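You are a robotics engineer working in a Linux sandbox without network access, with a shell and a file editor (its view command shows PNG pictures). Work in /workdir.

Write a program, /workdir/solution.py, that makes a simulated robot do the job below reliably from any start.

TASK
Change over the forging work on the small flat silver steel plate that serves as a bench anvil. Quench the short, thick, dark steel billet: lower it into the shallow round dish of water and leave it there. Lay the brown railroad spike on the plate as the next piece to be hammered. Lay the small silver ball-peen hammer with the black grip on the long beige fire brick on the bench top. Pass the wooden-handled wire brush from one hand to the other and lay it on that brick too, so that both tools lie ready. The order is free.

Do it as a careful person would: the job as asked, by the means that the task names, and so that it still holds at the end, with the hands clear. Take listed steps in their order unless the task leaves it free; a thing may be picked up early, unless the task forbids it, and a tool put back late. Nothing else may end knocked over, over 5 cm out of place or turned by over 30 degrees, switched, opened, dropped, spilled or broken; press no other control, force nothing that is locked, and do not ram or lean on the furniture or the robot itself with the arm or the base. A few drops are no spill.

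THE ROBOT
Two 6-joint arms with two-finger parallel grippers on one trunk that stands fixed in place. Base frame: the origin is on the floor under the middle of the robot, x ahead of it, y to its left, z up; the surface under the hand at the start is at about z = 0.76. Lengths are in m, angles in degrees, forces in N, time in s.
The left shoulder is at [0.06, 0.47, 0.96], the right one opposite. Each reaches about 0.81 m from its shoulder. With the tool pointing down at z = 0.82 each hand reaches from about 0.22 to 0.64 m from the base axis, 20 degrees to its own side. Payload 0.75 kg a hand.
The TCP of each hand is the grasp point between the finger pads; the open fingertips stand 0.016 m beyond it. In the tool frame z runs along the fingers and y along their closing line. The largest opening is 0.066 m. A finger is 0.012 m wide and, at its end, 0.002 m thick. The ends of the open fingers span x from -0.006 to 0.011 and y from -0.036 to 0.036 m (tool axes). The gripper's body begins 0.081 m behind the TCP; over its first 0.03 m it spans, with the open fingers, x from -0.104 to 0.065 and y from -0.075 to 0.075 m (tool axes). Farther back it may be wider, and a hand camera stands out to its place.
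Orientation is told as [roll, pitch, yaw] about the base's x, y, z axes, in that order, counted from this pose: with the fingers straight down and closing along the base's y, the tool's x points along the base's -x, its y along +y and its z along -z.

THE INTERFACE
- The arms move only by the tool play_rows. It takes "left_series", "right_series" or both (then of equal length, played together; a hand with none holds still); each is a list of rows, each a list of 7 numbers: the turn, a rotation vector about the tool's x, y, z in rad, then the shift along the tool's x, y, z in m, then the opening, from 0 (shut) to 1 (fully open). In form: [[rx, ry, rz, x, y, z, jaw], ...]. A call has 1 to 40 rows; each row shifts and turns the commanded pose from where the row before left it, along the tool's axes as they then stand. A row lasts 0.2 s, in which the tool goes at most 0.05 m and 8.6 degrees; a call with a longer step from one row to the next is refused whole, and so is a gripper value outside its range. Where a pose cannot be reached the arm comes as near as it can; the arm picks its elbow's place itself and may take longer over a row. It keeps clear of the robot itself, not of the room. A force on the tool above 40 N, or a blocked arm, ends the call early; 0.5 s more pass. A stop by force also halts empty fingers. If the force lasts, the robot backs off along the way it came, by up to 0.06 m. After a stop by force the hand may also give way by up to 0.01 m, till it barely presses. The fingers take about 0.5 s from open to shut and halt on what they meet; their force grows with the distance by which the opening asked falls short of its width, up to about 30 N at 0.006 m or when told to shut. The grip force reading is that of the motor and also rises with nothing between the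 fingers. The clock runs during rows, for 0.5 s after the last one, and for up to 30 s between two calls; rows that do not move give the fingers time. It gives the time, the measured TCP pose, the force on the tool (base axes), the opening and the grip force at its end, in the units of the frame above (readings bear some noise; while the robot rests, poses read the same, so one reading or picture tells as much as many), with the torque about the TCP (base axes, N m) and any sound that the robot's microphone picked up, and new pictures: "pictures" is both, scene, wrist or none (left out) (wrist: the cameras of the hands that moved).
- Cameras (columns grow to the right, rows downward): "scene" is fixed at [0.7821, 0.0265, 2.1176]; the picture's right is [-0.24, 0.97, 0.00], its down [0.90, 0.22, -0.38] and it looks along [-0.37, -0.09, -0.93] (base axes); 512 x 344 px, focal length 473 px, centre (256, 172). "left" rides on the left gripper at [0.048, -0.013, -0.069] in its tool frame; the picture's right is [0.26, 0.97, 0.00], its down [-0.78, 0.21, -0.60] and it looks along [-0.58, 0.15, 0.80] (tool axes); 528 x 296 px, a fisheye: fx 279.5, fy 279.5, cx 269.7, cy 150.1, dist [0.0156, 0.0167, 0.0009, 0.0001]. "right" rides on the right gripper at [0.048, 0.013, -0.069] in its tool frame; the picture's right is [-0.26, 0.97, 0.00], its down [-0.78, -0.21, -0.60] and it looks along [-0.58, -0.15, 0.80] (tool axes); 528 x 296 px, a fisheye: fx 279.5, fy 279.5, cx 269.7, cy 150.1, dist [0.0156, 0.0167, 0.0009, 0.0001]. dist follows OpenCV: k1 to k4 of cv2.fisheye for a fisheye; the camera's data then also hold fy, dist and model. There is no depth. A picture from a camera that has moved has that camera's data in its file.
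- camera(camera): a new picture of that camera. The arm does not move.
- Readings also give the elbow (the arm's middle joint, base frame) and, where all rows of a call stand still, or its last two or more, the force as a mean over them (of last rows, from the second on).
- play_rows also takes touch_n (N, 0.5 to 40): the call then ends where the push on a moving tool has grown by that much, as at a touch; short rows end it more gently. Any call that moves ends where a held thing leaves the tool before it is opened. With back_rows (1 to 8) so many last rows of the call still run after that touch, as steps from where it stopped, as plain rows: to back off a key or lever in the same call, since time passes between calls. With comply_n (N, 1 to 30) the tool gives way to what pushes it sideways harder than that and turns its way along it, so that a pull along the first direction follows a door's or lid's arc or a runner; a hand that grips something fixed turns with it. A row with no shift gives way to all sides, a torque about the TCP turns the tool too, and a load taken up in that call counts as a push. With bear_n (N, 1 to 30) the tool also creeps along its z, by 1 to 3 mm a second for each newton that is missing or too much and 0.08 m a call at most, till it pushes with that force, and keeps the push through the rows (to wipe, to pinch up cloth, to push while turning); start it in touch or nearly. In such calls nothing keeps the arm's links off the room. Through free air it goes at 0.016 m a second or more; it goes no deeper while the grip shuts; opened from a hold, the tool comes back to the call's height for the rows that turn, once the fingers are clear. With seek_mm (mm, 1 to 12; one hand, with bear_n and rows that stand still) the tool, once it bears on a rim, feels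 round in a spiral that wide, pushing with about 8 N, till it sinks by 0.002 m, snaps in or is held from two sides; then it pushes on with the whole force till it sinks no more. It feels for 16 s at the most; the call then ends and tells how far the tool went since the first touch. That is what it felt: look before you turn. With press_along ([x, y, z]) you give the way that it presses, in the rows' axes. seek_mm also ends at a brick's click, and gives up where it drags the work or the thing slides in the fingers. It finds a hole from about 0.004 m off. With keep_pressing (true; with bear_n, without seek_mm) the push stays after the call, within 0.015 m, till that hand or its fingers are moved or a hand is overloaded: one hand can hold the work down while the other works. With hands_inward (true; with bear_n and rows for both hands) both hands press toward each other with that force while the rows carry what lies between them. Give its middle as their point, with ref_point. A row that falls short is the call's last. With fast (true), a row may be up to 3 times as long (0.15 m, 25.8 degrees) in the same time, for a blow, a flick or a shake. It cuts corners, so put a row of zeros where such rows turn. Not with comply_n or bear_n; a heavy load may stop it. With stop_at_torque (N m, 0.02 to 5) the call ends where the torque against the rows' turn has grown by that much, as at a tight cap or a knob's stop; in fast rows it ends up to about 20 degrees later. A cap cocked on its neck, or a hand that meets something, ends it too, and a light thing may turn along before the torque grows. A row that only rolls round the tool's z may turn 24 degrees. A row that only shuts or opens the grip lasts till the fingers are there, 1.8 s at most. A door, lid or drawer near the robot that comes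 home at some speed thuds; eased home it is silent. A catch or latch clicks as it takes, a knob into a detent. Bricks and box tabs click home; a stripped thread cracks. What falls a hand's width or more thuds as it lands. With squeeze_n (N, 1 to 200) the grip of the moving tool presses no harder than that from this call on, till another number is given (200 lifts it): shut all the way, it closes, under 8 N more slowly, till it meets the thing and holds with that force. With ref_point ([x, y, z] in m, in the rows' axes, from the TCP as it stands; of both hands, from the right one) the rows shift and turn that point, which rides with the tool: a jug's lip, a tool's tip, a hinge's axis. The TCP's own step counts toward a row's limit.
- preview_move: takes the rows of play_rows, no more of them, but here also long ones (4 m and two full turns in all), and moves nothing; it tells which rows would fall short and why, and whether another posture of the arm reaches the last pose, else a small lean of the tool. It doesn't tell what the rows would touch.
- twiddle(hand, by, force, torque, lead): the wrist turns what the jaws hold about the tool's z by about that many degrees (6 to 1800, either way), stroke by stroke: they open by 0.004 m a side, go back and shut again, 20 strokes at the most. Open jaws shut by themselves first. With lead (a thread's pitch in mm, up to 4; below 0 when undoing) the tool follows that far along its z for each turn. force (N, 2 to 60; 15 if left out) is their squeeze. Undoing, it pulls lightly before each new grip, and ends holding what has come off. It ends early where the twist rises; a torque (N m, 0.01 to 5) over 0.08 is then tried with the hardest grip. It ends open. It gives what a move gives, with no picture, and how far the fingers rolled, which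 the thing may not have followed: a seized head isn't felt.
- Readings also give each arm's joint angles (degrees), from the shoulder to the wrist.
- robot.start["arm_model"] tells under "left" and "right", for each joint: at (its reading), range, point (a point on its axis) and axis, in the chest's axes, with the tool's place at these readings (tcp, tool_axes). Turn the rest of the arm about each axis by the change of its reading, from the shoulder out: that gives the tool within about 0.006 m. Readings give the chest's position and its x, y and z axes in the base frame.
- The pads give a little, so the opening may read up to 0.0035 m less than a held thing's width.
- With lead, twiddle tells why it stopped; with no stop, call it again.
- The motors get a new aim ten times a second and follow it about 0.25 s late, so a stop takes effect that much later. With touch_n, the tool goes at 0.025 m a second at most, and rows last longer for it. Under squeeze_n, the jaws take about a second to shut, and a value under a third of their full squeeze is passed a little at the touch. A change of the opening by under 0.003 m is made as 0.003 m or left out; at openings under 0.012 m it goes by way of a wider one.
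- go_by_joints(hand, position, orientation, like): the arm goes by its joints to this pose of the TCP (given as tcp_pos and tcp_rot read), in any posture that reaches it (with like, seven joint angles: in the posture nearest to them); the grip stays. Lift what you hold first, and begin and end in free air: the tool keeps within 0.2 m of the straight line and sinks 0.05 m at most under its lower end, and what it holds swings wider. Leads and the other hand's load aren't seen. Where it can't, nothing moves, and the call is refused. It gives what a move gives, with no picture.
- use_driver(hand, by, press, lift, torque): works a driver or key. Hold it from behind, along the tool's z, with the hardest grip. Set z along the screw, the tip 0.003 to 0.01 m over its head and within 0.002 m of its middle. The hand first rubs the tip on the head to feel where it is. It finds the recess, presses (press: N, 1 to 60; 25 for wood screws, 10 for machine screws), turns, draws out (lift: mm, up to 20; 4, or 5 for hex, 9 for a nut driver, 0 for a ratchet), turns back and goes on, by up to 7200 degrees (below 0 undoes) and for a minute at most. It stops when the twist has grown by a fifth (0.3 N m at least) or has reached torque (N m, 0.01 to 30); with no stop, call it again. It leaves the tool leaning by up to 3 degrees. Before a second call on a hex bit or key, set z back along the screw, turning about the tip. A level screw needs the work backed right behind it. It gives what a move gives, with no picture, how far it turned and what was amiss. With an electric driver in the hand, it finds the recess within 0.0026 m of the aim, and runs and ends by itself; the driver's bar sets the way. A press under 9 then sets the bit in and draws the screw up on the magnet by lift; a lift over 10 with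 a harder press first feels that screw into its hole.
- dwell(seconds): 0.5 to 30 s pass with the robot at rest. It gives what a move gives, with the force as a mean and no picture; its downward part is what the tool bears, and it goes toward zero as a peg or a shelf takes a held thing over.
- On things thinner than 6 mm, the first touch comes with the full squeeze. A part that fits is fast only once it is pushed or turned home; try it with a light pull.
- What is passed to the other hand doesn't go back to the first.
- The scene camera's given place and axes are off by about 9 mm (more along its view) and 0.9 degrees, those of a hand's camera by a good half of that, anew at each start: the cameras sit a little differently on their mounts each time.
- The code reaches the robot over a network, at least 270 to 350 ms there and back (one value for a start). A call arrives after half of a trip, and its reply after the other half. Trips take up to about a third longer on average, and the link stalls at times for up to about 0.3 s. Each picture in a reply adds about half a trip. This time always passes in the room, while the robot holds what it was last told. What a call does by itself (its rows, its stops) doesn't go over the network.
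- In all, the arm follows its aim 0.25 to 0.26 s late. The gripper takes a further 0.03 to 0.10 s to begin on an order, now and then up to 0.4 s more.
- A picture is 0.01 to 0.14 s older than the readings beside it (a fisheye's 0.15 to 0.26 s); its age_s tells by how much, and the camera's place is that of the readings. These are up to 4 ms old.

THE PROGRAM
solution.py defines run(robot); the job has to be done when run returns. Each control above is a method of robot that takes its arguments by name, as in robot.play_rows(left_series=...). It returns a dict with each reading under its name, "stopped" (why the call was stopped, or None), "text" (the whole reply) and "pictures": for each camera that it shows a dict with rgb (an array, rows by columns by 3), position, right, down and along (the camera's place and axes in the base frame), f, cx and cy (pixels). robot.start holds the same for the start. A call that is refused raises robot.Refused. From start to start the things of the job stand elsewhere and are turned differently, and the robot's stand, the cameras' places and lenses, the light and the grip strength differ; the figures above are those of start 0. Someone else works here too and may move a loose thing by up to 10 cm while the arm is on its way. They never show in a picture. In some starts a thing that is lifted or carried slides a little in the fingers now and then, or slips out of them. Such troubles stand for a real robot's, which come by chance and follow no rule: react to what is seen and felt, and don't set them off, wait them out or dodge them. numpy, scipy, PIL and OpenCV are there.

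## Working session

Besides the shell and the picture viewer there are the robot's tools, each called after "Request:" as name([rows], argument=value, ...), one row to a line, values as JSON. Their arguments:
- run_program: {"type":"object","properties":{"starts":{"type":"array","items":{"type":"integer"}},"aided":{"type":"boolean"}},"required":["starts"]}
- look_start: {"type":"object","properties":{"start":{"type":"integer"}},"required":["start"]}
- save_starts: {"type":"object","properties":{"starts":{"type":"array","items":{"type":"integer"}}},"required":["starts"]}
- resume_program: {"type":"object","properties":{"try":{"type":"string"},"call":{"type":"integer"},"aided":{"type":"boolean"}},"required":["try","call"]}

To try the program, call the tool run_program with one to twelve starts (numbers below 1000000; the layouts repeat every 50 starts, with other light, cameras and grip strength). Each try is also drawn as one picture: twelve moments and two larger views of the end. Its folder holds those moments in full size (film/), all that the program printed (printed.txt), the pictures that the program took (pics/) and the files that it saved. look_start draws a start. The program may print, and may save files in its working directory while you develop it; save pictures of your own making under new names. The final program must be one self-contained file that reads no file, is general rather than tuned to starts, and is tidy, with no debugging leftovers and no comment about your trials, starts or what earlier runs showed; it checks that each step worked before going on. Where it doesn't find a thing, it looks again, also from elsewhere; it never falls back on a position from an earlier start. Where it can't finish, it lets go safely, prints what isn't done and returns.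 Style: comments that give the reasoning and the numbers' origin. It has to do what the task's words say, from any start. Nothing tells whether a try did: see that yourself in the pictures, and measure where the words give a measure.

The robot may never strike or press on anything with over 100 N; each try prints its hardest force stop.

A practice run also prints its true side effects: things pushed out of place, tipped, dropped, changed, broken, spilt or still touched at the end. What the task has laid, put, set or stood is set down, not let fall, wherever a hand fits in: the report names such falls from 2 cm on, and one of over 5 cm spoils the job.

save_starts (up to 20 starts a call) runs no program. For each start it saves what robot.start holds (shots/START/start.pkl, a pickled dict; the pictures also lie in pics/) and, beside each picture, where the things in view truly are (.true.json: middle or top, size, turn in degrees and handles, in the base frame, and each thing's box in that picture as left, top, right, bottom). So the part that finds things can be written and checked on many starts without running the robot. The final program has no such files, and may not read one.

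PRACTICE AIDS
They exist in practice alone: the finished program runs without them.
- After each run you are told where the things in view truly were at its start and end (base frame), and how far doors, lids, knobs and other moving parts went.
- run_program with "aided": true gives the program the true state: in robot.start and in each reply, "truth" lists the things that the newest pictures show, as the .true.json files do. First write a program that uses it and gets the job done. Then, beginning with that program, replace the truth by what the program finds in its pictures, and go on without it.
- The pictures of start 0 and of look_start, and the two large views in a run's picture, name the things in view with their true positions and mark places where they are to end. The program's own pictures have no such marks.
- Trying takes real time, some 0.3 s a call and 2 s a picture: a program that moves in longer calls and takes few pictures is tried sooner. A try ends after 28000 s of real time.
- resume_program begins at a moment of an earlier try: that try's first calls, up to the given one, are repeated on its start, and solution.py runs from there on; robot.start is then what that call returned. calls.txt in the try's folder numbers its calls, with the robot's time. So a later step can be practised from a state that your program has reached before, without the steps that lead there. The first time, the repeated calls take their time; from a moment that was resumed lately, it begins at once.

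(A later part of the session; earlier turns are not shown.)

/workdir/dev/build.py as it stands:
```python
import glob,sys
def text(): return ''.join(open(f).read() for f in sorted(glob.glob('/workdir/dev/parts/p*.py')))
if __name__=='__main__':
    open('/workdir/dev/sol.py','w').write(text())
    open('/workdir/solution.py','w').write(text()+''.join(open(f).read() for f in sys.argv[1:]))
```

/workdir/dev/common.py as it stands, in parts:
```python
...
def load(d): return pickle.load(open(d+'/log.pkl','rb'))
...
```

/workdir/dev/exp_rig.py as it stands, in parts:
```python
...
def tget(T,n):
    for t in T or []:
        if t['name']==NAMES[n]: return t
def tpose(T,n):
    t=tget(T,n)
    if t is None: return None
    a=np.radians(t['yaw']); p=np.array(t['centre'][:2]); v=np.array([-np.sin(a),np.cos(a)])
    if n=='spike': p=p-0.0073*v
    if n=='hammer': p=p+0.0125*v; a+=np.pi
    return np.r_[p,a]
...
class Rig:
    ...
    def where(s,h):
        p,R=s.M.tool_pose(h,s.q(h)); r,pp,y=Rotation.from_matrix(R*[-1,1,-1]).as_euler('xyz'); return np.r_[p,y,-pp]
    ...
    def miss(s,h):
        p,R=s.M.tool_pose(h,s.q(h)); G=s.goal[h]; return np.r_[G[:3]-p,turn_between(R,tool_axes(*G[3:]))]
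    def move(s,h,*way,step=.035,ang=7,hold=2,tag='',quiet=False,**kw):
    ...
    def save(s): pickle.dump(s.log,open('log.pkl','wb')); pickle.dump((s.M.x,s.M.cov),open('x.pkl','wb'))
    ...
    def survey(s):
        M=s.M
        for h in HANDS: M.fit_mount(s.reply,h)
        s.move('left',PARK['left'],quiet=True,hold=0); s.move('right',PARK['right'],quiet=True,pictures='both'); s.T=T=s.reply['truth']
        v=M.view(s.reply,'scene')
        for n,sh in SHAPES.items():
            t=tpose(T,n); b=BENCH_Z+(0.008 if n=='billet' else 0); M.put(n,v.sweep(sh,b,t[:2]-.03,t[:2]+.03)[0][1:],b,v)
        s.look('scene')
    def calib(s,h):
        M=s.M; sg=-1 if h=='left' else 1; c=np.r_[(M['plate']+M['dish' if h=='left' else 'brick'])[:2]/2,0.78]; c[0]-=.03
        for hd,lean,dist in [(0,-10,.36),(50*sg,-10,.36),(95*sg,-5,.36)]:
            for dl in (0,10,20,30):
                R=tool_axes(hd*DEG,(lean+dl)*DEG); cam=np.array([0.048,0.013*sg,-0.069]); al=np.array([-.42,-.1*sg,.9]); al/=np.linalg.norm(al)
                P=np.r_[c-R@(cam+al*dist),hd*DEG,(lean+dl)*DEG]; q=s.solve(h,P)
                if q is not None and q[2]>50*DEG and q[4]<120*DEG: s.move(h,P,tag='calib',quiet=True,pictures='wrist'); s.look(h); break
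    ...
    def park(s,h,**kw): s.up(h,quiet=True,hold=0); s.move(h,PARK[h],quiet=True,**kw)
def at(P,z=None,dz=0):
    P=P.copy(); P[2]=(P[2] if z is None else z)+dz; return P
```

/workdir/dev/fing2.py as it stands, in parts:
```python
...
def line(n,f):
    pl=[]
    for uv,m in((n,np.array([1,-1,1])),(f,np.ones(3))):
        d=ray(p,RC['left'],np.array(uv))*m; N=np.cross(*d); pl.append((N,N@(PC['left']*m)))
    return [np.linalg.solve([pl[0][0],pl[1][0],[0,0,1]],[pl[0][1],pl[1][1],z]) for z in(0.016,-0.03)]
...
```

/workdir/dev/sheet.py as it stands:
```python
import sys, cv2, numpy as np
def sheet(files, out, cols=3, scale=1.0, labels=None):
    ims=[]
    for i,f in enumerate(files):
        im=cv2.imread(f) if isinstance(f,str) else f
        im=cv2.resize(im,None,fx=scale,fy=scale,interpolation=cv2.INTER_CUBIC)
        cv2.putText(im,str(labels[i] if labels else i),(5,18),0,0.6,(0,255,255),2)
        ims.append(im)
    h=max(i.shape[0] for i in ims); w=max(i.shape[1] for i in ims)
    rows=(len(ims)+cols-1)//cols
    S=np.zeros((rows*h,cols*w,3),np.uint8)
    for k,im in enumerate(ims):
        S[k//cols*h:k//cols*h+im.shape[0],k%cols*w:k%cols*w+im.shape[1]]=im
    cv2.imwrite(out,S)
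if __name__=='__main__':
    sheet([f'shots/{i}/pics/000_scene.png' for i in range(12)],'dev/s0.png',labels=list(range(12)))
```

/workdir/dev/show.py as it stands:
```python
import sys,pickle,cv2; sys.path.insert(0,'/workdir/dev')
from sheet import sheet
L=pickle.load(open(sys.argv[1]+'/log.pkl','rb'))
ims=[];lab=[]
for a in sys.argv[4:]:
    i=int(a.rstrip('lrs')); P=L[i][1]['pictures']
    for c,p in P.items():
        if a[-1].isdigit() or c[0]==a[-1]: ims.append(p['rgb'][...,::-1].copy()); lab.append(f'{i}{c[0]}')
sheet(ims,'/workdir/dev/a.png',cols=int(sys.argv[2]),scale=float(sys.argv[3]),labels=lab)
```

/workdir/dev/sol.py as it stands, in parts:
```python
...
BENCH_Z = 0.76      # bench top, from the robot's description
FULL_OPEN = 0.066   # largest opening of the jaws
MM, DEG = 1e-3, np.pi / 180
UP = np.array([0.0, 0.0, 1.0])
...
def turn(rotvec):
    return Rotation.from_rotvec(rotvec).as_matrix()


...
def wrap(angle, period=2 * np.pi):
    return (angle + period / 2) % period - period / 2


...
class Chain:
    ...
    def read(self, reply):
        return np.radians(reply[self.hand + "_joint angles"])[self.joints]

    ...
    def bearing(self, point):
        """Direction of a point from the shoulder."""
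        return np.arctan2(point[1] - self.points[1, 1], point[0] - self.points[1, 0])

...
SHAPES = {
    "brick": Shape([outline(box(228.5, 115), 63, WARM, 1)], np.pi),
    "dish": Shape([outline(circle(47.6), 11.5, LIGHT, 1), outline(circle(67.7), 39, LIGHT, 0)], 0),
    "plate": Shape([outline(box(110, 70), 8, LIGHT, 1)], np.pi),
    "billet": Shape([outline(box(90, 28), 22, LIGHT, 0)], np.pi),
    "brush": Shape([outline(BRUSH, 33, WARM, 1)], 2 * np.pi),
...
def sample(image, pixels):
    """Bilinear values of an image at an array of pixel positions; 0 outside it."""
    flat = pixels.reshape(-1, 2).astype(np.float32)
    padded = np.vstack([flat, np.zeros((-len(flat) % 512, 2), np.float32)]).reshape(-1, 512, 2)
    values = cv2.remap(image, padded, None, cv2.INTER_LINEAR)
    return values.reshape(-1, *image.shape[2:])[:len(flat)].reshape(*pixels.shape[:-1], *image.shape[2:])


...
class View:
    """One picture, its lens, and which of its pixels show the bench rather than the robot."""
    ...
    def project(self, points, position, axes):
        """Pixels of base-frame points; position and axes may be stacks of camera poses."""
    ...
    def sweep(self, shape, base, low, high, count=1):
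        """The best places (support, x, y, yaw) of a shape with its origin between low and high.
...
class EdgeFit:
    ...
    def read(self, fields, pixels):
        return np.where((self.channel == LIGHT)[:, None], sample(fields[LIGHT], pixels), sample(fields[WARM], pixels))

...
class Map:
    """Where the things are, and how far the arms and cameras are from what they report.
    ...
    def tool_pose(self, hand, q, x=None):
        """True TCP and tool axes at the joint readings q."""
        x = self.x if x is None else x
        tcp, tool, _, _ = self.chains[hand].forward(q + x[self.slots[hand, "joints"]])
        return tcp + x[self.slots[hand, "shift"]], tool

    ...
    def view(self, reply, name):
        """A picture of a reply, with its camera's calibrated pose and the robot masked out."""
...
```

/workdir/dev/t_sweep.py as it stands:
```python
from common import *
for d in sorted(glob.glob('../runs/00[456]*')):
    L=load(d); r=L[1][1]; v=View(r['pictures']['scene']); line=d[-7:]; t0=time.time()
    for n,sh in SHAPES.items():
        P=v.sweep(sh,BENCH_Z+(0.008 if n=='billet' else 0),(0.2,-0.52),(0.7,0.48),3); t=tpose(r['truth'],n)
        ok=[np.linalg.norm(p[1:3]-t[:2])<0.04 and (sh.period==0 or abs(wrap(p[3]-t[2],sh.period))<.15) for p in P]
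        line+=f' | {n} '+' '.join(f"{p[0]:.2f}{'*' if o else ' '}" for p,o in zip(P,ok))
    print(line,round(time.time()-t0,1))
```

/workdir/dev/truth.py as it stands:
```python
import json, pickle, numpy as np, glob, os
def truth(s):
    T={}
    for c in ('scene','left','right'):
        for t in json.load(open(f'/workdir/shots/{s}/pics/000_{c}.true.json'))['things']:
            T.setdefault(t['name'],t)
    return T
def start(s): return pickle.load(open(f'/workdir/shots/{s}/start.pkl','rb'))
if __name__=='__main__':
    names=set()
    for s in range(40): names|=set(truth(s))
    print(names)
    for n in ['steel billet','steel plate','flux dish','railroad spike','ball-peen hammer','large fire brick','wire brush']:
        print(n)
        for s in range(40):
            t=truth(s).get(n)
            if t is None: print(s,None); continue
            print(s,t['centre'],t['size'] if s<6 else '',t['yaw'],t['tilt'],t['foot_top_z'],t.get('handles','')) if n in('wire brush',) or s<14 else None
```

```bash
cd /workdir; head -45 runs/008_start3/printed.txt | cut -c1-130
```

```text
12 hover l t37.8 el146 err [ 3.6 -2.6  4.6] [-0.9 -0.8  0.1] lead [0. 0. 0.] F [2.5, 0.6, 7.4] T [0.0, 0.31, -0.24] w 0.066 0.1
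13 above l t40.1 el142 err [-2.6  0.3  2.7] [-0.3 -0.1 -0.1] lead [0. 0. 0.] F [-9.4, 8.5, 3.6] T [0.02, 0.25, -0.26] w 0.066 0.1
14 near l t42.0 el142 err [ 3.6 -4.2  5.4] [-1.  -0.8 -0.3] lead [0. 0. 0.] F [3.8, -1.1, 6.2] T [-0.06, 0.29, -0.22] w 0.0451 0.0
15 settle l t43.4 el142 err [ 1.  -0.6 -0.2] [ 0.  -0.1  0.4] lead [-3.6  4.2 -5.4] F [2.2, 0.1, 4.9] T [-0.19, 0.32, -0.13] w 0.0
16 at l t44.9 el142 err [ 0.1 -0.6 -0.1] [0.2 0.  0.3] lead [-3.6  4.2 -5.4] F [2.9, 0.3, 6.4] T [-0.14, 0.29, -0.19] w 0.0451 0.1
17 settle l t46.4 el142 err [-0.1 -0.4  0.1] [-0.1 -0.1 -0.1] lead [-3.7  4.8 -5.3] F [1.0, -1.5, 4.9] T [0.17, -0.34, 0.07] w 0.0
    truth ([0.27, 0.2, 0.78], -90.0, 0, [0.76, 0.8])
18 grip l t48.2 el142 err [-0.3 -0.3 -0.4] [-0.1 -0.  -0.1] lead [-3.7  4.8 -5.3] F [2.9, -1.1, 4.2] T [-0.1, 0.06, -0.11] w 0.019
    truth ([0.271, 0.2, 0.78], -90.0, 0, [0.76, 0.801])
19 lift l t50.7 el141 err [ -8.3   5.6 -11.7] [ 1.2  1.7 -0.3] lead [-3.7  4.8 -5.3] F [-2.8, 0.5, -12.7] T [0.01, -0.32, 0.19] w 
    truth ([0.261, 0.212, 0.824], -91.0, 20, [0.759, 0.888])
20 settle l t52.5 el140 err [ 0.5  0.2 -1.4] [ 0.1  0.3 -0. ] lead [ 4.7 -0.8  6.3] F [-2.1, -1.2, -12.8] T [-0.01, -0.33, 0.24] w
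brush [0.3 0.2 4.7]
21  l t54.0 el139 err [ 0.2  0.3 -1.7] [ 0.1  0.3 -0. ] lead [ 4.7 -0.8  6.3] F [-2.8, -1.4, -14.0] T [0.0, -0.31, 0.19] w 0.019 2
22 present l t57.2 el103 err [4.4 0.5 8.2] [-0.5 -1.   0.4] lead [ 4.7 -0.8  6.3] F [-11.7, 13.5, 0.8] T [-0.28, -0.24, 0.18] w 0.
23 settle l t58.7 el103 err [ 1.3 -0.6  1.6] [-0.2 -0.2  0.1] lead [ 0.3 -1.4 -1.8] F [-4.8, 7.1, 3.6] T [0.11, 0.0, -0.05] w 0.01
24 settle l t60.1 el103 err [ 0.4 -1.1  0.8] [-0.2 -0.2 -0.1] lead [-1.  -0.8 -3.4] F [-3.3, 5.6, 2.9] T [-0.12, 0.08, 0.01] w 0.0
    truth ([0.33, 0.025, 0.825], -91.0, 20, [0.759, 0.89])
25 hover r t63.8 el115 err [0.8 1.7 7.8] [ 0.9 -0.7 -0.1] lead [0. 0. 0.] F [1.2, 1.1, 6.3] T [-0.3, 0.34, 0.22] w 0.066 0.0
    truth ([0.33, 0.025, 0.824], -91.0, 20, [0.759, 0.889])
26 above r t66.0 el104 err [-1.1 -1.8  5. ] [ 0.1 -0.  -0. ] lead [0. 0. 0.] F [-7.2, -11.1, 1.9] T [-0.21, 0.41, 0.09] w 0.066 0.
27 settle r t67.5 el104 err [ 0.1 -0.4 -0.3] [-0.  -0.2 -0.1] lead [ 1.1  1.8 -5. ] F [-8.1, -10.0, 3.3] T [-0.39, 0.26, 0.22] w 0
28 at r t69.8 el104 err [1.5 1.5 1.1] [ 0.3 -0.3 -0.3] lead [ 1.1  1.8 -5. ] F [-3.0, -3.7, 4.9] T [-0.33, 0.3, 0.23] w 0.066 0.0
29 settle r t71.2 el104 err [1.7 1.8 1.3] [ 0.4 -0.5  0.2] lead [-0.5  0.3 -6.2] F [-0.2, 0.0, 3.3] T [-0.01, -0.21, 0.0] w 0.066 
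30 settle r t72.7 el104 err [-1.   0.4 -0.9] [-0.1  0.3  0.3] lead [-2.2 -1.5 -7.4] F [-3.7, -4.7, 2.4] T [0.27, -0.31, -0.19] w 0
    truth ([0.33, 0.024, 0.824], -91.0, 20, [0.759, 0.888])
31 grip r t74.9 el104 err [-1.   0.4 -0.9] [-0.1  0.5  0.1] lead [-2.2 -1.5 -7.4] F [-1.0, -2.9, 4.5] T [-0.01, 0.03, -0.03] w 0.0
    truth ([0.33, 0.024, 0.824], -91.0, 20, [0.759, 0.888])
32 grip l t76.9 el103 err [-0.8 -1.6 -0.9] [ 0.   0.1 -0.3] lead [-1.  -0.8 -3.4] F [-6.1, 5.3, 2.0] T [-0.1, -0.32, 0.06] w 0.05 
    truth ([0.137, 0.048, 0.274], -57.0, 108, [0.141, 0.408])
33 back l t79.8 el104 err [ -0.3  -3.3 -12.4] [ 0.8  1.1 -0.4] lead [-1.  -0.8 -3.4] F [11.4, -12.3, -2.3] T [-0.21, -0.2, 0.14] w
    truth ([0.191, 0.373, 0.014], 50.0, 83, [-0.003, 0.032])
34 view l t81.8 el116 err [-0.9 -2.9 -9.6] [ 1.3  0.9 -0.5] lead [-1.  -0.8 -3.4] F [10.1, -11.3, -1.5] T [0.21, 0.24, -0.23] w 0.
35 view l t84.2 el123 err [ 0.1 -3.  -5.8] [ 0.5  0.1 -0.4] lead [-1.  -0.8 -3.4] F [5.4, -7.5, -0.7] T [0.14, -0.26, 0.28] w 0.06
36 side r t88.3 el95 err [-2.7 -2.5 -2.8] [-0.4  0.7  0.1] lead [-2.2 -1.5 -7.4] F [-7.3, -13.8, 0.5] T [0.46, -0.07, 0.1] w 0.0 2
37 view l t90.1 el122 err [-3.5  0.  -2.6] [0.2 0.3 0. ] lead [-1.  -0.8 -3.4] F [-11.5, 7.1, 0.5] T [0.07, -0.15, 0.41] w 0.066 0
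    truth ([0.191, 0.373, 0.014], 50.0, 83, [-0.003, 0.032])
40  r t96.1 el93 err [ -4.1  -3.6 -18.7] [-1.9  1.6  0.2] lead [-2.2 -1.5 -7.4] F [-1.3, -2.2, -7.4] T [0.35, -0.25, 0.17] w 0.0 2
41 carry r t99.5 el73 err [-3.7  0.1 -4.8] [-0.3  0.6  0.4] lead [-2.2 -1.5 -7.4] F [-11.0, -9.6, 0.2] T [0.31, -0.25, 0.21] w 0.0
    truth ([0.191, 0.373, 0.014], 50.0, 83, [-0.003, 0.032])
42 near r t101.8 el74 err [-2.3  1.  -0.6] [-0.   0.6  0.1] lead [-2.2 -1.5 -7.4] F [1.9, 2.0, 5.7] T [-0.33, 0.29, -0.15] w 0.0 2
43 settle r t103.2 el74 err [-1.5  0.9 -2.8] [0.3 0.5 0.3] lead [ 0.1 -2.5 -6.8] F [-6.7, -4.0, 3.5] T [-0.05, 0.19, -0.12] w 0.0 
44 settle r t104.7 el74 err [ 0.9 -1.8 -1.4] [-0.4 -0.3 -0.3] lead [ 1.7 -3.5 -4. ] F [5.7, 5.5, 2.4] T [-0.26, 0.35, -0.21] w 0.0
    truth ([0.191, 0.373, 0.014], 50.0, 83, [-0.003, 0.032])
45 down r t107.7 el75 err [ 1.7 -1.4  2.9] [-0.2 -0.5 -0.3] lead [ 1.7 -3.5 -4. ] F [-1.3, 0.4, 4.3] T [-0.22, 0.31, -0.17] w 0.0 
```

View /workdir/runs/008_start3/film.png

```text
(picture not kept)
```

```bash
cd /workdir/dev; python3 show.py ../runs/008_start3 3 0.85 18 19l 25r 30r 34r 35r 34l 35l 37l
```

```text
(no output)
```

View /workdir/dev/a.png

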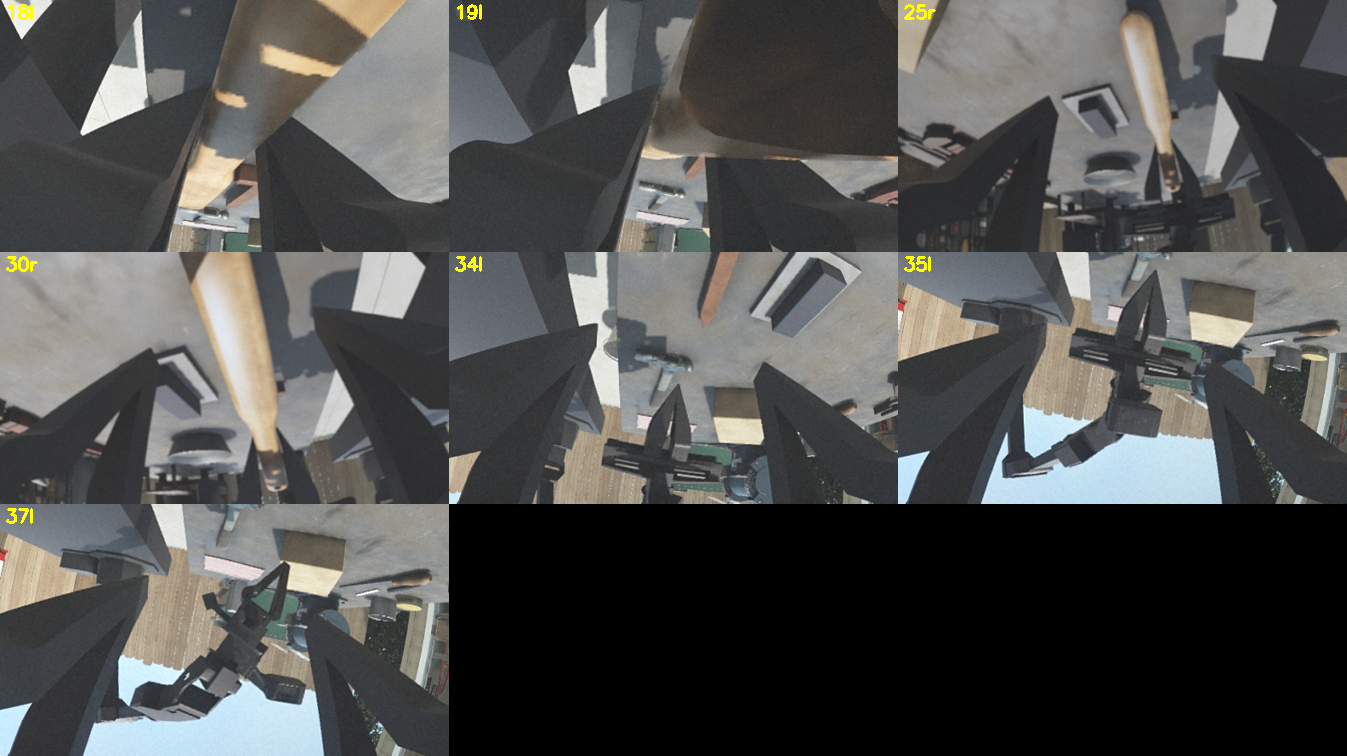

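```bash
cd /workdir/dev; python3 - <<'E'
from common import *
L=load('../runs/008_start3'); M=Map(L[0][1]); M.x,M.cov=pickle.load(open('../runs/008_start3/x.pkl','rb'))
ims=[]
for i in (37,35):
    r=L[i][1]; v=M.view(r,'left'); p,R=M.tool_pose('right',M.chains['right'].read(r)); im=r['pictures']['left']['rgb']
    # side view in plane y=0 (i=37) or x=0 (i=35)
    a,b=np.meshgrid(np.arange(-.13,.13,.0005),np.arange(-.26,.03,.0005))
    P=np.dstack([a,0*a,b]) if i==37 else np.dstack([0*a,a,b])
    o=sample(im,v.project(p+P@R.T,v.position,v.axes))[...,::-1].copy(); o=np.clip((o/255.)**.6*255,0,255).astype(np.uint8)
    for x in np.arange(-.12,.13,.02): cv2.line(o,(int((x+.13)/.0005),0),(int((x+.13)/.0005),600),(0,255,0) if abs(x)<1e-6 else (0,120,0),1)
    for z in np.arange(-.24,.03,.02): cv2.line(o,(0,int((z+.26)/.0005)),(600,int((z+.26)/.0005)),(0,255,0) if abs(z)<1e-6 else (0,120,0),1)
    print((v.position-p)@R*1000)
    ims.append(o)
sheet(ims,'a.png',cols=2,scale=1.2)
E
```

```text
[  7.5 292.9 -89.2]
[-267.    41.9    9.1]
```

View /workdir/dev/a.png

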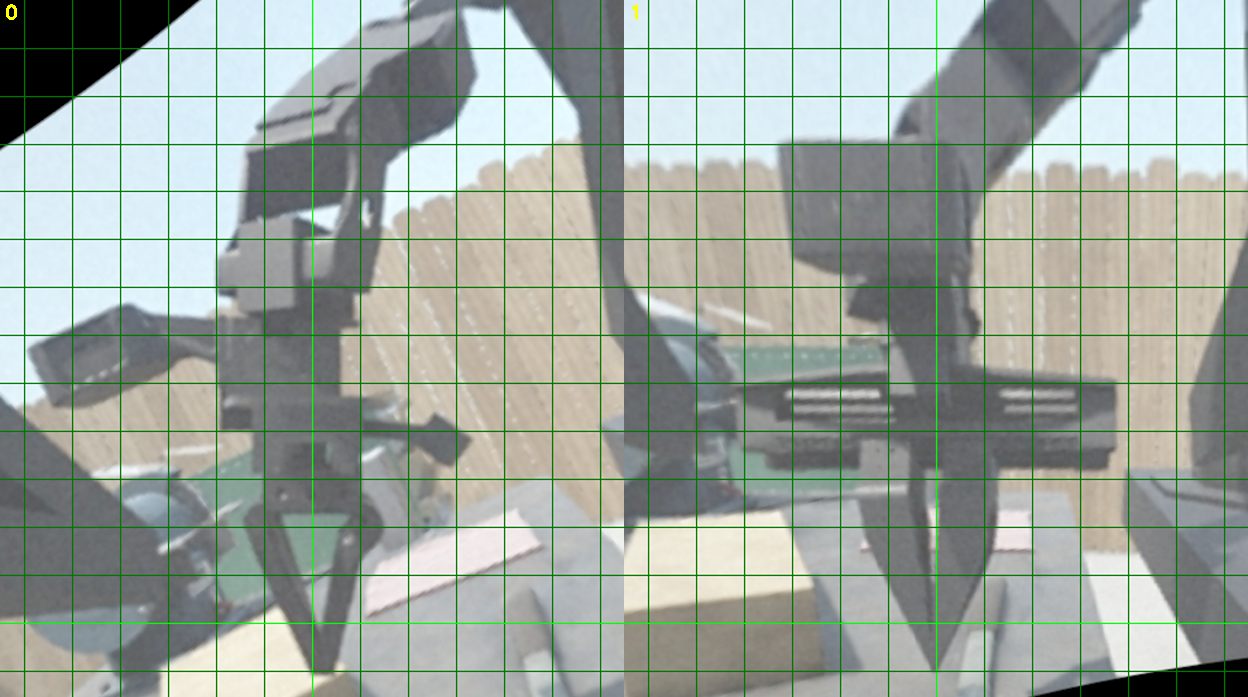

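```bash
cd /workdir/dev; cat > e3.py <<'E'
def run(robot):
    g=Rig(robot); M=g.M
    try:
        g.survey(); T=dict()
        for n in SHAPES: T[n]=tpose(g.T,n)
        def test(h,n,u,z,lean,w=.048):
            x,y,a=T[n]; P=np.array([x+u*np.cos(a),y+u*np.sin(a),z,a,lean*DEG]); b=M.chains[h].bearing(P); P[3]=b+wrap(a-b,np.pi)
            g.jaw[h]=w/FULL_OPEN; g.move(h,at(P,.86),quiet=True,hold=0); g.move(h,at(P,dz=.008),step=.02,quiet=True); g.lead[h]+=g.miss(h); g.move(h,P,quiet=True); g.lead[h]+=g.miss(h); g.move(h,P,quiet=True)
            g.jaw[h]=0; g.move(h,P,quiet=True,hold=6); L=g.lead[h].copy(); z0=g.where(h)[2]
            g.move(h,at(P,dz=.06),step=.015,quiet=True,pictures='both'); t=tget(g.reply['truth'],n); w0=g.reply[h+'_grip_width']
            g.move(h,g.goal[h],quiet=True,hold=30,pictures='both'); t2=tget(g.reply['truth'],n)
            print(n,'u',u,'z',round(z0,4),'lean',lean,'rise',round(g.where(h)[2]-z0,3),'w',w0,g.reply[h+'_grasp_force'],[k and (k['tilt'],k['foot_top_z']) for k in (t,t2)])
            g.move(h,at(P,dz=.003),step=.01,quiet=True); g.jaw[h]=w/FULL_OPEN; g.move(h,g.goal[h],quiet=True,hold=5); g.lead[h]*=0; g.move(h,at(P,.87),quiet=True,pictures='both',step=.02)
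            if tpose(g.reply['truth'],n) is not None: T[n]=tpose(g.reply['truth'],n)
        g.calib('left')
        for z in (.793,.781):
            for u in (-.04,-.01,.02,.05,.08,.11): test('left','brush',u,z,10)
        g.park('left'); g.calib('right')
        for u in (-.02,.01,.035,.06,.085): test('right','hammer',u,.7795,10)
        g.park('right')
        for u in (-.02,0,.025,.045): test('left','spike',u,.779,5,.035)
        for u in (.01,.02,.03): test('left','billet',u,.787,5)
    finally:
        g.save()
E
python3 build.py exp_rig.py e3.py
```

```text
(no output)
```

Request:
run_program(starts=[3], aided=true)

```text
start 3: the program ran to its end; ended at 663 s after 252 calls; force stops 0; side effects: none; picture: runs/009_start3/film.png
truly, at the start (base frame, m): steel billet middle [0.42, 0.07, 0.779], turned -90.0 degrees; flux dish middle [0.485, 0.315, 0.781], turned -179.0 degrees; railroad spike middle [0.321, 0.059, 0.768], turned 91.0 degrees; steel plate middle [0.42, 0.07, 0.764], turned -90.0 degrees; ball-peen hammer middle [0.31, -0.244, 0.77], turned -90.0 degrees; large fire brick middle [0.52, -0.283, 0.792], turned -66.0 degrees; wire brush middle [0.27, 0.2, 0.78], turned -90.0 degrees; right bench drawer middle [0.378, -0.27, 0.644], slid to 0.0 (shut 0.0, open 0.33)
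truly, at the end (base frame, m): steel billet middle [0.415, 0.073, 0.779], turned -91.0 degrees; flux dish middle [0.485, 0.315, 0.781], turned -179.0 degrees; railroad spike middle [0.32, 0.065, 0.768], turned 91.0 degrees; steel plate middle [0.42, 0.07, 0.764], turned -90.0 degrees; ball-peen hammer middle [0.302, -0.251, 0.77], turned -95.0 degrees; large fire brick middle [0.52, -0.283, 0.792], turned -66.0 degrees; wire brush middle [0.266, 0.199, 0.78], turned -101.0 degrees; wrench jaw middle [0.738, 0.032, 0.777], slid to -0.0 (shut -0.012, open 0.03); pipe wrench middle [0.728, 0.215, 0.773], turned -90.0 degrees; wrench nut middle [0.753, 0.085, 0.777], turned to -0.0 degrees (shut -1080.0, open 2700.0); right bench drawer middle [0.378, -0.27, 0.644], slid to 0.0 (shut 0.0, open 0.33); box jaw tongs middle [0.821, 0.083, 0.77], turned -90.0 degrees; hand file middle [0.715, -0.278, 0.769], turned -91.0 degrees; box jaw tongs rein middle [0.831, 0.06, 0.768], turned to -0.1 degrees (shut -7.0, open 28.0)
truly, parts that move: right bench drawer slides from 0 (shut) to 330 (open) mm: 0 at the start, 0 to 0 on the way, 0 at the end; left bench drawer slides from 0 (shut) to 330 (open) mm: 0 at the start, 0 to 0 on the way, 0 at the end; wrench jaw slides from -12 (shut) to 30 (open) mm: -0 at the start, -0 to -0 on the way, -0 at the end; wrench nut turns from -1080 (shut) to 2700 (open) degrees: -0 at the start, -0 to -0 on the way, -0 at the end; box jaw tongs rein turns from -7 (shut) to 28 (open) degrees: -0.1 at the start, -0.1 to -0.1 on the way, -0.1 at the end
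brush u -0.04 z 0.7908 lean 10 rise 0.052 w 0.017 27.0 [(2, [0.807, 0.854]), (2, [0.809, 0.855])]
brush u -0.01 z 0.7924 lean 10 rise 0.048 w 0.0233 27.0 [(2, [0.803, 0.85]), (2, [0.805, 0.851])]
brush u 0.02 z 0.7921 lean 10 rise 0.049 w 0.0294 26.9 [(2, [0.804, 0.85]), (2, [0.807, 0.852])]
brush u 0.05 z 0.7909 lean 10 rise 0.048 w 0.0294 27.0 [(2, [0.803, 0.848]), (1, [0.806, 0.849])]
brush u 0.08 z 0.7923 lean 10 rise 0.044 w 0.0292 26.7 [(2, [0.801, 0.848]), (2, [0.804, 0.85])]
brush u 0.11 z 0.7904 lean 10 rise 0.044 w 0.0292 26.9 [(1, [0.801, 0.846]), (1, [0.804, 0.847])]
brush u -0.04 z 0.7798 lean 10 rise 0.05 w 0.015 24.7 [(2, [0.805, 0.85]), (1, [0.808, 0.852])]
brush u -0.01 z 0.7797 lean 10 rise 0.049 w 0.0207 26.9 [(2, [0.804, 0.85]), (2, [0.806, 0.853])]
brush u 0.02 z 0.7793 lean 10 rise 0.049 w 0.0257 27.5 [(2, [0.804, 0.849]), (1, [0.807, 0.851])]
brush u 0.05 z 0.779 lean 10 rise 0.047 w 0.0255 26.7 [(2, [0.803, 0.847]), (2, [0.806, 0.849])]
brush u 0.08 z 0.7805 lean 10 rise 0.045 w 0.0258 27.0 [(3, [0.801, 0.849]), (2, [0.804, 0.85])]
brush u 0.11 z 0.7793 lean 10 rise 0.046 w 0.0258 26.9 [(6, [0.779, 0.845]), (6, [0.78, 0.848])]
hammer u -0.02 z 0.7797 lean 10 rise 0.047 w 0.0218 27.4 [(89, [0.758, 0.856]), (89, [0.758, 0.858])]
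hammer u 0.01 z 0.7797 lean 10 rise 0.045 w 0.0185 27.0 [(90, [0.758, 0.878]), (90, [0.758, 0.882])]
hammer u 0.035 z 0.7793 lean 10 rise 0.045 w 0.0197 27.0 [(89, [0.8, 0.826]), (90, [0.803, 0.828])]
hammer u 0.06 z 0.7794 lean 10 rise 0.044 w 0.0211 26.9 [(90, [0.801, 0.825]), (90, [0.803, 0.826])]
hammer u 0.085 z 0.7791 lean 10 rise 0.043 w 0.0218 26.5 [(89, [0.762, 0.828]), (89, [0.758, 0.831])]
spike u -0.02 z 0.7766 lean 5 rise 0.038 w 0.0156 26.7 [(3, [0.792, 0.814]), (2, [0.796, 0.817])]
spike u 0 z 0.7786 lean 5 rise 0.036 w 0.0156 27.0 [(3, [0.79, 0.813]), (2, [0.794, 0.815])]
spike u 0.025 z 0.7781 lean 5 rise 0.038 w 0.0156 26.6 [(3, [0.791, 0.814]), (2, [0.795, 0.817])]
spike u 0.045 z 0.7781 lean 5 rise 0.039 w 0.0156 26.9 [(3, [0.791, 0.814]), (2, [0.795, 0.817])]
billet u 0.01 z 0.7864 lean 5 rise 0.029 w 0.0277 27.3 [(3, [0.791, 0.817]), (3, [0.796, 0.821])]
billet u 0.02 z 0.785 lean 5 rise 0.031 w 0.0277 27.1 [(3, [0.793, 0.819]), (2, [0.798, 0.822])]
billet u 0.03 z 0.7862 lean 5 rise 0.028 w 0.0277 27.3 [(3, [0.792, 0.818]), (3, [0.796, 0.822])]
```

```bash
cd /workdir/dev; python3 - <<'E'
s=open('e3.py').read()
a=s.index("            g.move(h,at(P,dz=.06)"); b=s.index("            g.move(h,at(P,dz=.003)")
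s=s[:a]+'''            g.move(h,at(P,dz=.05),step=.015,quiet=True,pictures='wrist'); w0=g.reply[h+'_grip_width']; out=[]
            for sq in (200,22,18,15,12,9,6):
                g.move(h,g.goal[h],quiet=True,hold=6,pictures='both',squeeze_n=sq); t=tget(g.reply['truth'],n); f=t and t['foot_top_z'][0]
                out.append((g.reply[h+'_grasp_force'],f))
                if f and f<.77: break
            print(n,'u',u,'z',round(z0,4),'lean',lean,'w',w0,out)
'''+s[b:].replace("g.move(h,at(P,dz=.003),step=.01,quiet=True)","g.move(h,at(P,dz=.003),step=.01,quiet=True,squeeze_n=200)")
a=s.index("        for z in (.793"); b=s.index("    finally")
s=s[:a]+'''        for u,z in ((-.045,.793),(-.03,.793),(-.03,.785),(-.015,.793),(0,.793),(.015,.793),(.08,.793),(.1,.793),(.1,.80)): test('left','brush',u,z,30)
        g.park('left'); g.calib('right')
        for u in (.03,.04,.055,.065): test('right','hammer',u,.7795,10)
        g.park('right')
        for u in (-.02,.04): test('left','spike',u,.779,5,.035)
'''+s[b:]
open('e4.py','w').write(s)
E
python3 build.py exp_rig.py e4.py
```

```text
(no output)
```

Request:
run_program(starts=[3], aided=true)

```text
start 3: the program ran to its end; ended at 514 s after 224 calls; force stops 0; side effects: none; picture: runs/010_start3/film.png
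truly, at the start (base frame, m): steel billet middle [0.42, 0.07, 0.779], turned -90.0 degrees; flux dish middle [0.485, 0.315, 0.781], turned -179.0 degrees; railroad spike middle [0.321, 0.059, 0.768], turned 91.0 degrees; steel plate middle [0.42, 0.07, 0.764], turned -90.0 degrees; ball-peen hammer middle [0.31, -0.244, 0.77], turned -90.0 degrees; large fire brick middle [0.52, -0.283, 0.792], turned -66.0 degrees; wire brush middle [0.27, 0.2, 0.78], turned -90.0 degrees; right bench drawer middle [0.378, -0.27, 0.644], slid to 0.0 (shut 0.0, open 0.33)
truly, at the end (base frame, m): steel billet middle [0.42, 0.07, 0.779], turned -90.0 degrees; flux dish middle [0.485, 0.315, 0.781], turned -179.0 degrees; railroad spike middle [0.323, 0.059, 0.768], turned 92.0 degrees; steel plate middle [0.42, 0.07, 0.764], turned -90.0 degrees; ball-peen hammer middle [0.303, -0.247, 0.77], turned -94.0 degrees; large fire brick middle [0.52, -0.283, 0.792], turned -66.0 degrees; wire brush middle [0.275, 0.195, 0.78], turned -98.0 degrees; pipe wrench middle [0.728, 0.215, 0.773], turned -90.0 degrees; wrench jaw middle [0.738, 0.032, 0.777], slid to -0.0 (shut -0.012, open 0.03); right bench drawer middle [0.378, -0.27, 0.644], slid to 0.0 (shut 0.0, open 0.33); wrench nut middle [0.753, 0.085, 0.777], turned to -0.0 degrees (shut -1080.0, open 2700.0)
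truly, parts that move: right bench drawer slides from 0 (shut) to 330 (open) mm: 0 at the start, 0 to 0 on the way, 0 at the end; left bench drawer slides from 0 (shut) to 330 (open) mm: 0 at the start, 0 to 0 on the way, 0 at the end; wrench jaw slides from -12 (shut) to 30 (open) mm: -0 at the start, -0 to -0 on the way, -0 at the end; wrench nut turns from -1080 (shut) to 2700 (open) degrees: -0 at the start, -0 to -0 on the way, -0 at the end
brush u -0.045 z 0.7909 lean 30 w 0.0187 [(26.5, 0.77), (26.9, 0.771), (16.5, 0.76)]
brush u -0.03 z 0.7921 lean 30 w 0.018 [(27.2, 0.797), (27.4, 0.798), (16.4, 0.798), (16.6, 0.799), (11.4, 0.76)]
brush u -0.03 z 0.7835 lean 30 w 0.0155 [(26.6, 0.796), (27.0, 0.796), (16.8, 0.795), (16.2, 0.796), (11.1, 0.765)]
brush u -0.015 z 0.7923 lean 30 w 0.0226 [(27.4, 0.798), (26.8, 0.799), (16.2, 0.76)]
brush u 0 z 0.7925 lean 30 w 0.0286 [(26.5, 0.795), (26.7, 0.796), (16.8, 0.797), (17.1, 0.797), (11.2, 0.798), (8.6, 0.797), (6.0, 0.764)]
brush u 0.015 z 0.7921 lean 30 w 0.0292 [(26.7, 0.794), (27.1, 0.795), (17.3, 0.795), (17.0, 0.796), (10.6, 0.796), (8.4, 0.798), (6.4, 0.798)]
brush u 0.08 z 0.7918 lean 30 w 0.0292 [(27.1, 0.794), (26.8, 0.795), (17.2, 0.795), (16.8, 0.796), (11.5, 0.796), (8.9, 0.749)]
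brush u 0.1 z 0.7901 lean 30 w 0.0292 [(27.1, 0.795), (27.1, 0.796), (17.6, 0.745)]
brush u 0.1 z 0.799 lean 30 w 0.0292 [(26.8, 0.792), (26.5, 0.793), (16.6, 0.794), (16.6, 0.795), (11.2, 0.796), (8.4, 0.733)]
hammer u 0.03 z 0.7796 lean 10 w 0.0196 [(27.0, 0.79), (27.1, 0.79), (16.6, 0.758)]
hammer u 0.04 z 0.7795 lean 10 w 0.0199 [(26.9, 0.791), (27.3, 0.792), (16.4, 0.793), (17.0, 0.794), (11.3, 0.758)]
hammer u 0.055 z 0.7794 lean 10 w 0.0207 [(26.9, 0.789), (26.9, 0.79), (16.8, 0.791), (16.8, 0.792), (11.1, 0.792), (11.1, 0.793), (5.9, 0.793)]
hammer u 0.065 z 0.78 lean 10 w 0.0213 [(26.8, 0.79), (26.8, 0.791), (16.7, 0.792), (16.6, 0.792), (11.7, 0.785), (10.9, 0.785), (5.7, 0.758)]
spike u -0.02 z 0.7776 lean 5 w 0.0156 [(26.7, 0.781), (27.7, 0.783), (15.9, 0.784), (16.5, 0.785), (10.7, 0.76)]
spike u 0.04 z 0.7784 lean 5 w 0.0156 [(27.1, 0.783), (26.8, 0.785), (16.8, 0.786), (16.4, 0.787), (11.3, 0.76)]
```

```bash
cd /workdir/dev; cat > t_col.py <<'E'
from common import *
import json
def inner(o,shrink=.004):
    p=o.points-o.normals*shrink
    return p
rows={}
def stats(v,T,tag):
    g=np.stack(np.meshgrid(np.arange(.25,.66,.01),np.arange(-.45,.45,.01),[.76]),-1).reshape(-1,3)
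    px=v.project(g,v.position,v.axes); ok=sample(v.clear,px)>.99
    rgb=np.log(v.picture['rgb'].astype(np.float32)+12); F=np.dstack([rgb.mean(2),rgb[...,0]-rgb[...,2],rgb[...,1]-(rgb[...,0]+rgb[...,2])/2])
    ref=np.median(sample(F,px)[ok],0)
    for n,sh in SHAPES.items():
        t=tpose(T,n); b=BENCH_Z+(0.008 if n=='billet' else 0)
        if t is None: continue
        s,x,y,a=v.sweep(sh,b,t[:2]-.03,t[:2]+.03)[0]
        if s<.3 or (sh.period and abs(wrap(a-t[2],sh.period))>.12): continue
        for k,o in enumerate(sh.outlines):
            P=inner(o)@turn(UP*a)[:2,:2].T+[x,y]; px=v.project(np.c_[P,np.full(len(P),b+o.z)],v.position,v.axes); ok=sample(v.clear,px)>.99
            if ok.mean()>.7: rows.setdefault((tag,n,k),[]).append(np.r_[s,np.median(sample(F,px)[ok],0)-ref])
for s in range(40):
    stats(View(start(s)['pictures']['scene']),truth(s),'scene')
for d in sorted(glob.glob('../runs/00[56]*')):
    L=load(d); M=pickle.load(open(d+'/map.pkl','rb'))
    for tag,r in L[2::2]:
        for c in r.get('pictures') or {}: stats(M.view(r,c),L[1][1]['truth'],'wrist')
np.set_printoptions(precision=2)
for k in sorted(rows):
    A=np.array(rows[k]); print(k,len(A),*[np.percentile(A[:,j],[0,10,50,90,100]) for j in range(4)])
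E
time python3 t_col.py; python3 t_sweep.py
```

```text
('scene', 'billet', 0) 40 [0.52 0.56 0.64 0.73 0.77] [-0.28 -0.18 -0.14 -0.06  0.  ] [-0.11 -0.1  -0.08 -0.07 -0.07] [-0.02 -0.02 -0.02 -0.01 -0.01]
('scene', 'brick', 0) 40 [0.35 0.51 0.64 0.74 0.77] [0.18 0.28 0.32 0.37 0.39] [0.14 0.17 0.18 0.21 0.21] [0.02 0.03 0.03 0.04 0.04]
('scene', 'brush', 0) 40 [0.31 0.4  0.61 0.75 0.8 ] [-0.23 -0.18  0.13  0.25  0.28] [0.07 0.13 0.18 0.26 0.3 ] [-0.01  0.    0.01  0.02  0.03]
('scene', 'dish', 0) 38 [0.52 0.63 0.78 0.84 0.88] [0.17 0.24 0.33 0.43 0.5 ] [-0.06 -0.06 -0.05 -0.04 -0.03] [-0.01  0.01  0.01  0.01  0.01]
('scene', 'dish', 1) 38 [0.52 0.63 0.78 0.84 0.88] [-0.4  -0.3  -0.24 -0.18 -0.14] [-0.07 -0.06 -0.04 -0.03 -0.02] [-0.    0.    0.01  0.01  0.01]
('scene', 'hammer', 0) 40 [0.33 0.37 0.46 0.59 0.63] [-0.3  -0.22  0.06  0.11  0.23] [-0.04 -0.03 -0.02 -0.01 -0.  ] [-0.    0.    0.01  0.01  0.02]
('scene', 'hammer', 1) 40 [0.33 0.37 0.46 0.59 0.63] [-0.45 -0.41 -0.34 -0.29 -0.05] [-0.06 -0.02  0.    0.01  0.02] [-0.01 -0.01 -0.   -0.    0.  ]
('scene', 'plate', 0) 40 [0.5  0.7  0.75 0.79 0.82] [0.22 0.25 0.29 0.34 0.38] [-0.03 -0.02 -0.01 -0.01  0.  ] [-0.01 -0.   -0.   -0.   -0.  ]
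('scene', 'spike', 0) 34 [0.3  0.38 0.54 0.6  0.66] [-0.12 -0.11 -0.06  0.02  0.08] [0.16 0.2  0.24 0.27 0.28] [-0.04 -0.04 -0.03 -0.03 -0.02]
('wrist', 'billet', 0) 59 [0.33 0.5  0.64 0.73 0.83] [-0.54 -0.28 -0.17  0.17  0.27] [-0.18 -0.15 -0.11 -0.04 -0.01] [-0.03 -0.02 -0.02 -0.01 -0.  ]
('wrist', 'brick', 0) 15 [0.33 0.45 0.54 0.63 0.68] [0.15 0.16 0.22 0.35 0.37] [0.11 0.11 0.13 0.15 0.17] [0.02 0.02 0.03 0.03 0.03]
('wrist', 'brush', 0) 16 [0.38 0.56 0.69 0.73 0.77] [0.11 0.15 0.19 0.26 0.29] [0.22 0.24 0.27 0.3  0.32] [0.02 0.03 0.04 0.04 0.05]
('wrist', 'dish', 0) 32 [0.32 0.41 0.6  0.78 0.87] [-0.01  0.07  0.31  0.45  0.47] [-0.08 -0.07 -0.04 -0.02 -0.02] [-0.01 -0.    0.    0.01  0.01]
('wrist', 'dish', 1) 22 [0.32 0.41 0.69 0.85 0.87] [-0.29 -0.27 -0.15 -0.06  0.04] [-0.07 -0.07 -0.05 -0.03 -0.02] [-0.    0.    0.    0.01  0.01]
('wrist', 'hammer', 0) 25 [0.31 0.34 0.46 0.51 0.53] [-0.16 -0.03  0.14  0.17  0.18] [-0.12 -0.07 -0.04 -0.03 -0.02] [0.01 0.01 0.01 0.02 0.02]
('wrist', 'hammer', 1) 8 [0.41 0.42 0.46 0.52 0.53] [-0.38 -0.34 -0.23 -0.2  -0.19] [0.01 0.01 0.01 0.02 0.02] [-0.01 -0.01 -0.   -0.   -0.  ]
('wrist', 'plate', 0) 54 [0.31 0.53 0.68 0.76 0.82] [0.15 0.19 0.25 0.31 0.37] [-0.06 -0.04 -0.03 -0.01  0.04] [-0.01 -0.01 -0.01 -0.   -0.  ]
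('wrist', 'spike', 0) 30 [0.44 0.53 0.64 0.72 0.79] [-0.13 -0.11 -0.08 -0.06  0.05] [0.24 0.26 0.3  0.34 0.35] [-0.05 -0.05 -0.04 -0.04 -0.02]
_start0 | brick 0.64* 0.53* 0.48* | dish 0.66* 0.25* 0.21  | plate 0.78* 0.47  0.47  | billet 0.74* 0.57* 0.53* | brush 0.74* 0.58* 0.56* | spike 0.53* 0.38  0.37  | hammer 0.54* 0.49  0.47  3.4
_start1 | brick 0.60* 0.37* 0.37  | dish 0.84* 0.30  0.27* | plate 0.71* 0.57  0.52  | billet 0.67* 0.61  0.61* | brush 0.71* 0.58* 0.57* | spike 0.51* 0.46  0.44  | hammer 0.69* 0.52  0.48  3.2
_start2 | brick 0.68* 0.40* 0.39* | dish 0.82* 0.39* 0.37* | plate 0.72* 0.52  0.48  | billet 0.61* 0.55  0.54  | brush 0.64* 0.49* 0.49* | spike 0.41* 0.40  0.38  | hammer 0.57* 0.52  0.51  3.4
_start3 | brick 0.71* 0.48* 0.47* | dish 0.88* 0.53* 0.35* | plate 0.80* 0.48  0.48  | billet 0.77* 0.64  0.61  | brush 0.70* 0.57* 0.57* | spike 0.60* 0.48  0.48  | hammer 0.59* 0.52  0.52  3.2
_start4 | brick 0.53* 0.38* 0.32  | dish 0.66* 0.30* 0.29* | plate 0.73* 0.53  0.50  | billet 0.60* 0.53  0.53  | brush 0.78* 0.62* 0.62* | spike 0.56* 0.41  0.39  | hammer 0.51  0.49* 0.44  3.0
start12 | brick 0.72* 0.48* 0.48* | dish 0.80* 0.41* 0.36* | plate 0.75* 0.61  0.60  | billet 0.58* 0.56  0.53  | brush 0.78* 0.62* 0.61* | spike 0.55* 0.47  0.42  | hammer 0.53  0.49* 0.48  2.9
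start14 | brick 0.77* 0.50* 0.49* | dish 0.82* 0.41* 0.35* | plate 0.77* 0.46  0.46  | billet 0.58* 0.56  0.55  | brush 0.75* 0.56* 0.56* | spike 0.54* 0.42  0.38  | hammer 0.56* 0.47  0.41  2.9
start18 | brick 0.55* 0.30* 0.29  | dish 0.76* 0.25* 0.24  | plate 0.79* 0.47  0.47  | billet 0.55* 0.53  0.53  | brush 0.80* 0.63* 0.62* | spike 0.60* 0.42  0.41  | hammer 0.55* 0.49  0.46  3.0
_start5 | brick 0.64* 0.43  0.42* | dish 0.81* 0.47* 0.34  | plate 0.77* 0.49  0.48  | billet 0.75* 0.61* 0.54  | brush 0.71* 0.57  0.56* | spike 0.53* 0.44  0.41  | hammer 0.62* 0.50  0.49  3.0
_start7 | brick 0.66* 0.42* 0.42* | dish 0.75* 0.39* 0.23* | plate 0.79* 0.48  0.48  | billet 0.68* 0.63  0.62  | brush 0.76* 0.60* 0.57* | spike 0.54* 0.40  0.38  | hammer 0.55* 0.49  0.48  2.9
_start8 | brick 0.72* 0.49* 0.48* | dish 0.81* 0.37* 0.28* | plate 0.81* 0.50  0.49  | billet 0.64* 0.58  0.52  | brush 0.75* 0.58* 0.58* | spike 0.55* 0.46  0.40  | hammer 0.59* 0.52  0.50  2.8
real	0m31.676s
user	0m29.115s
sys	0m2.632s
```

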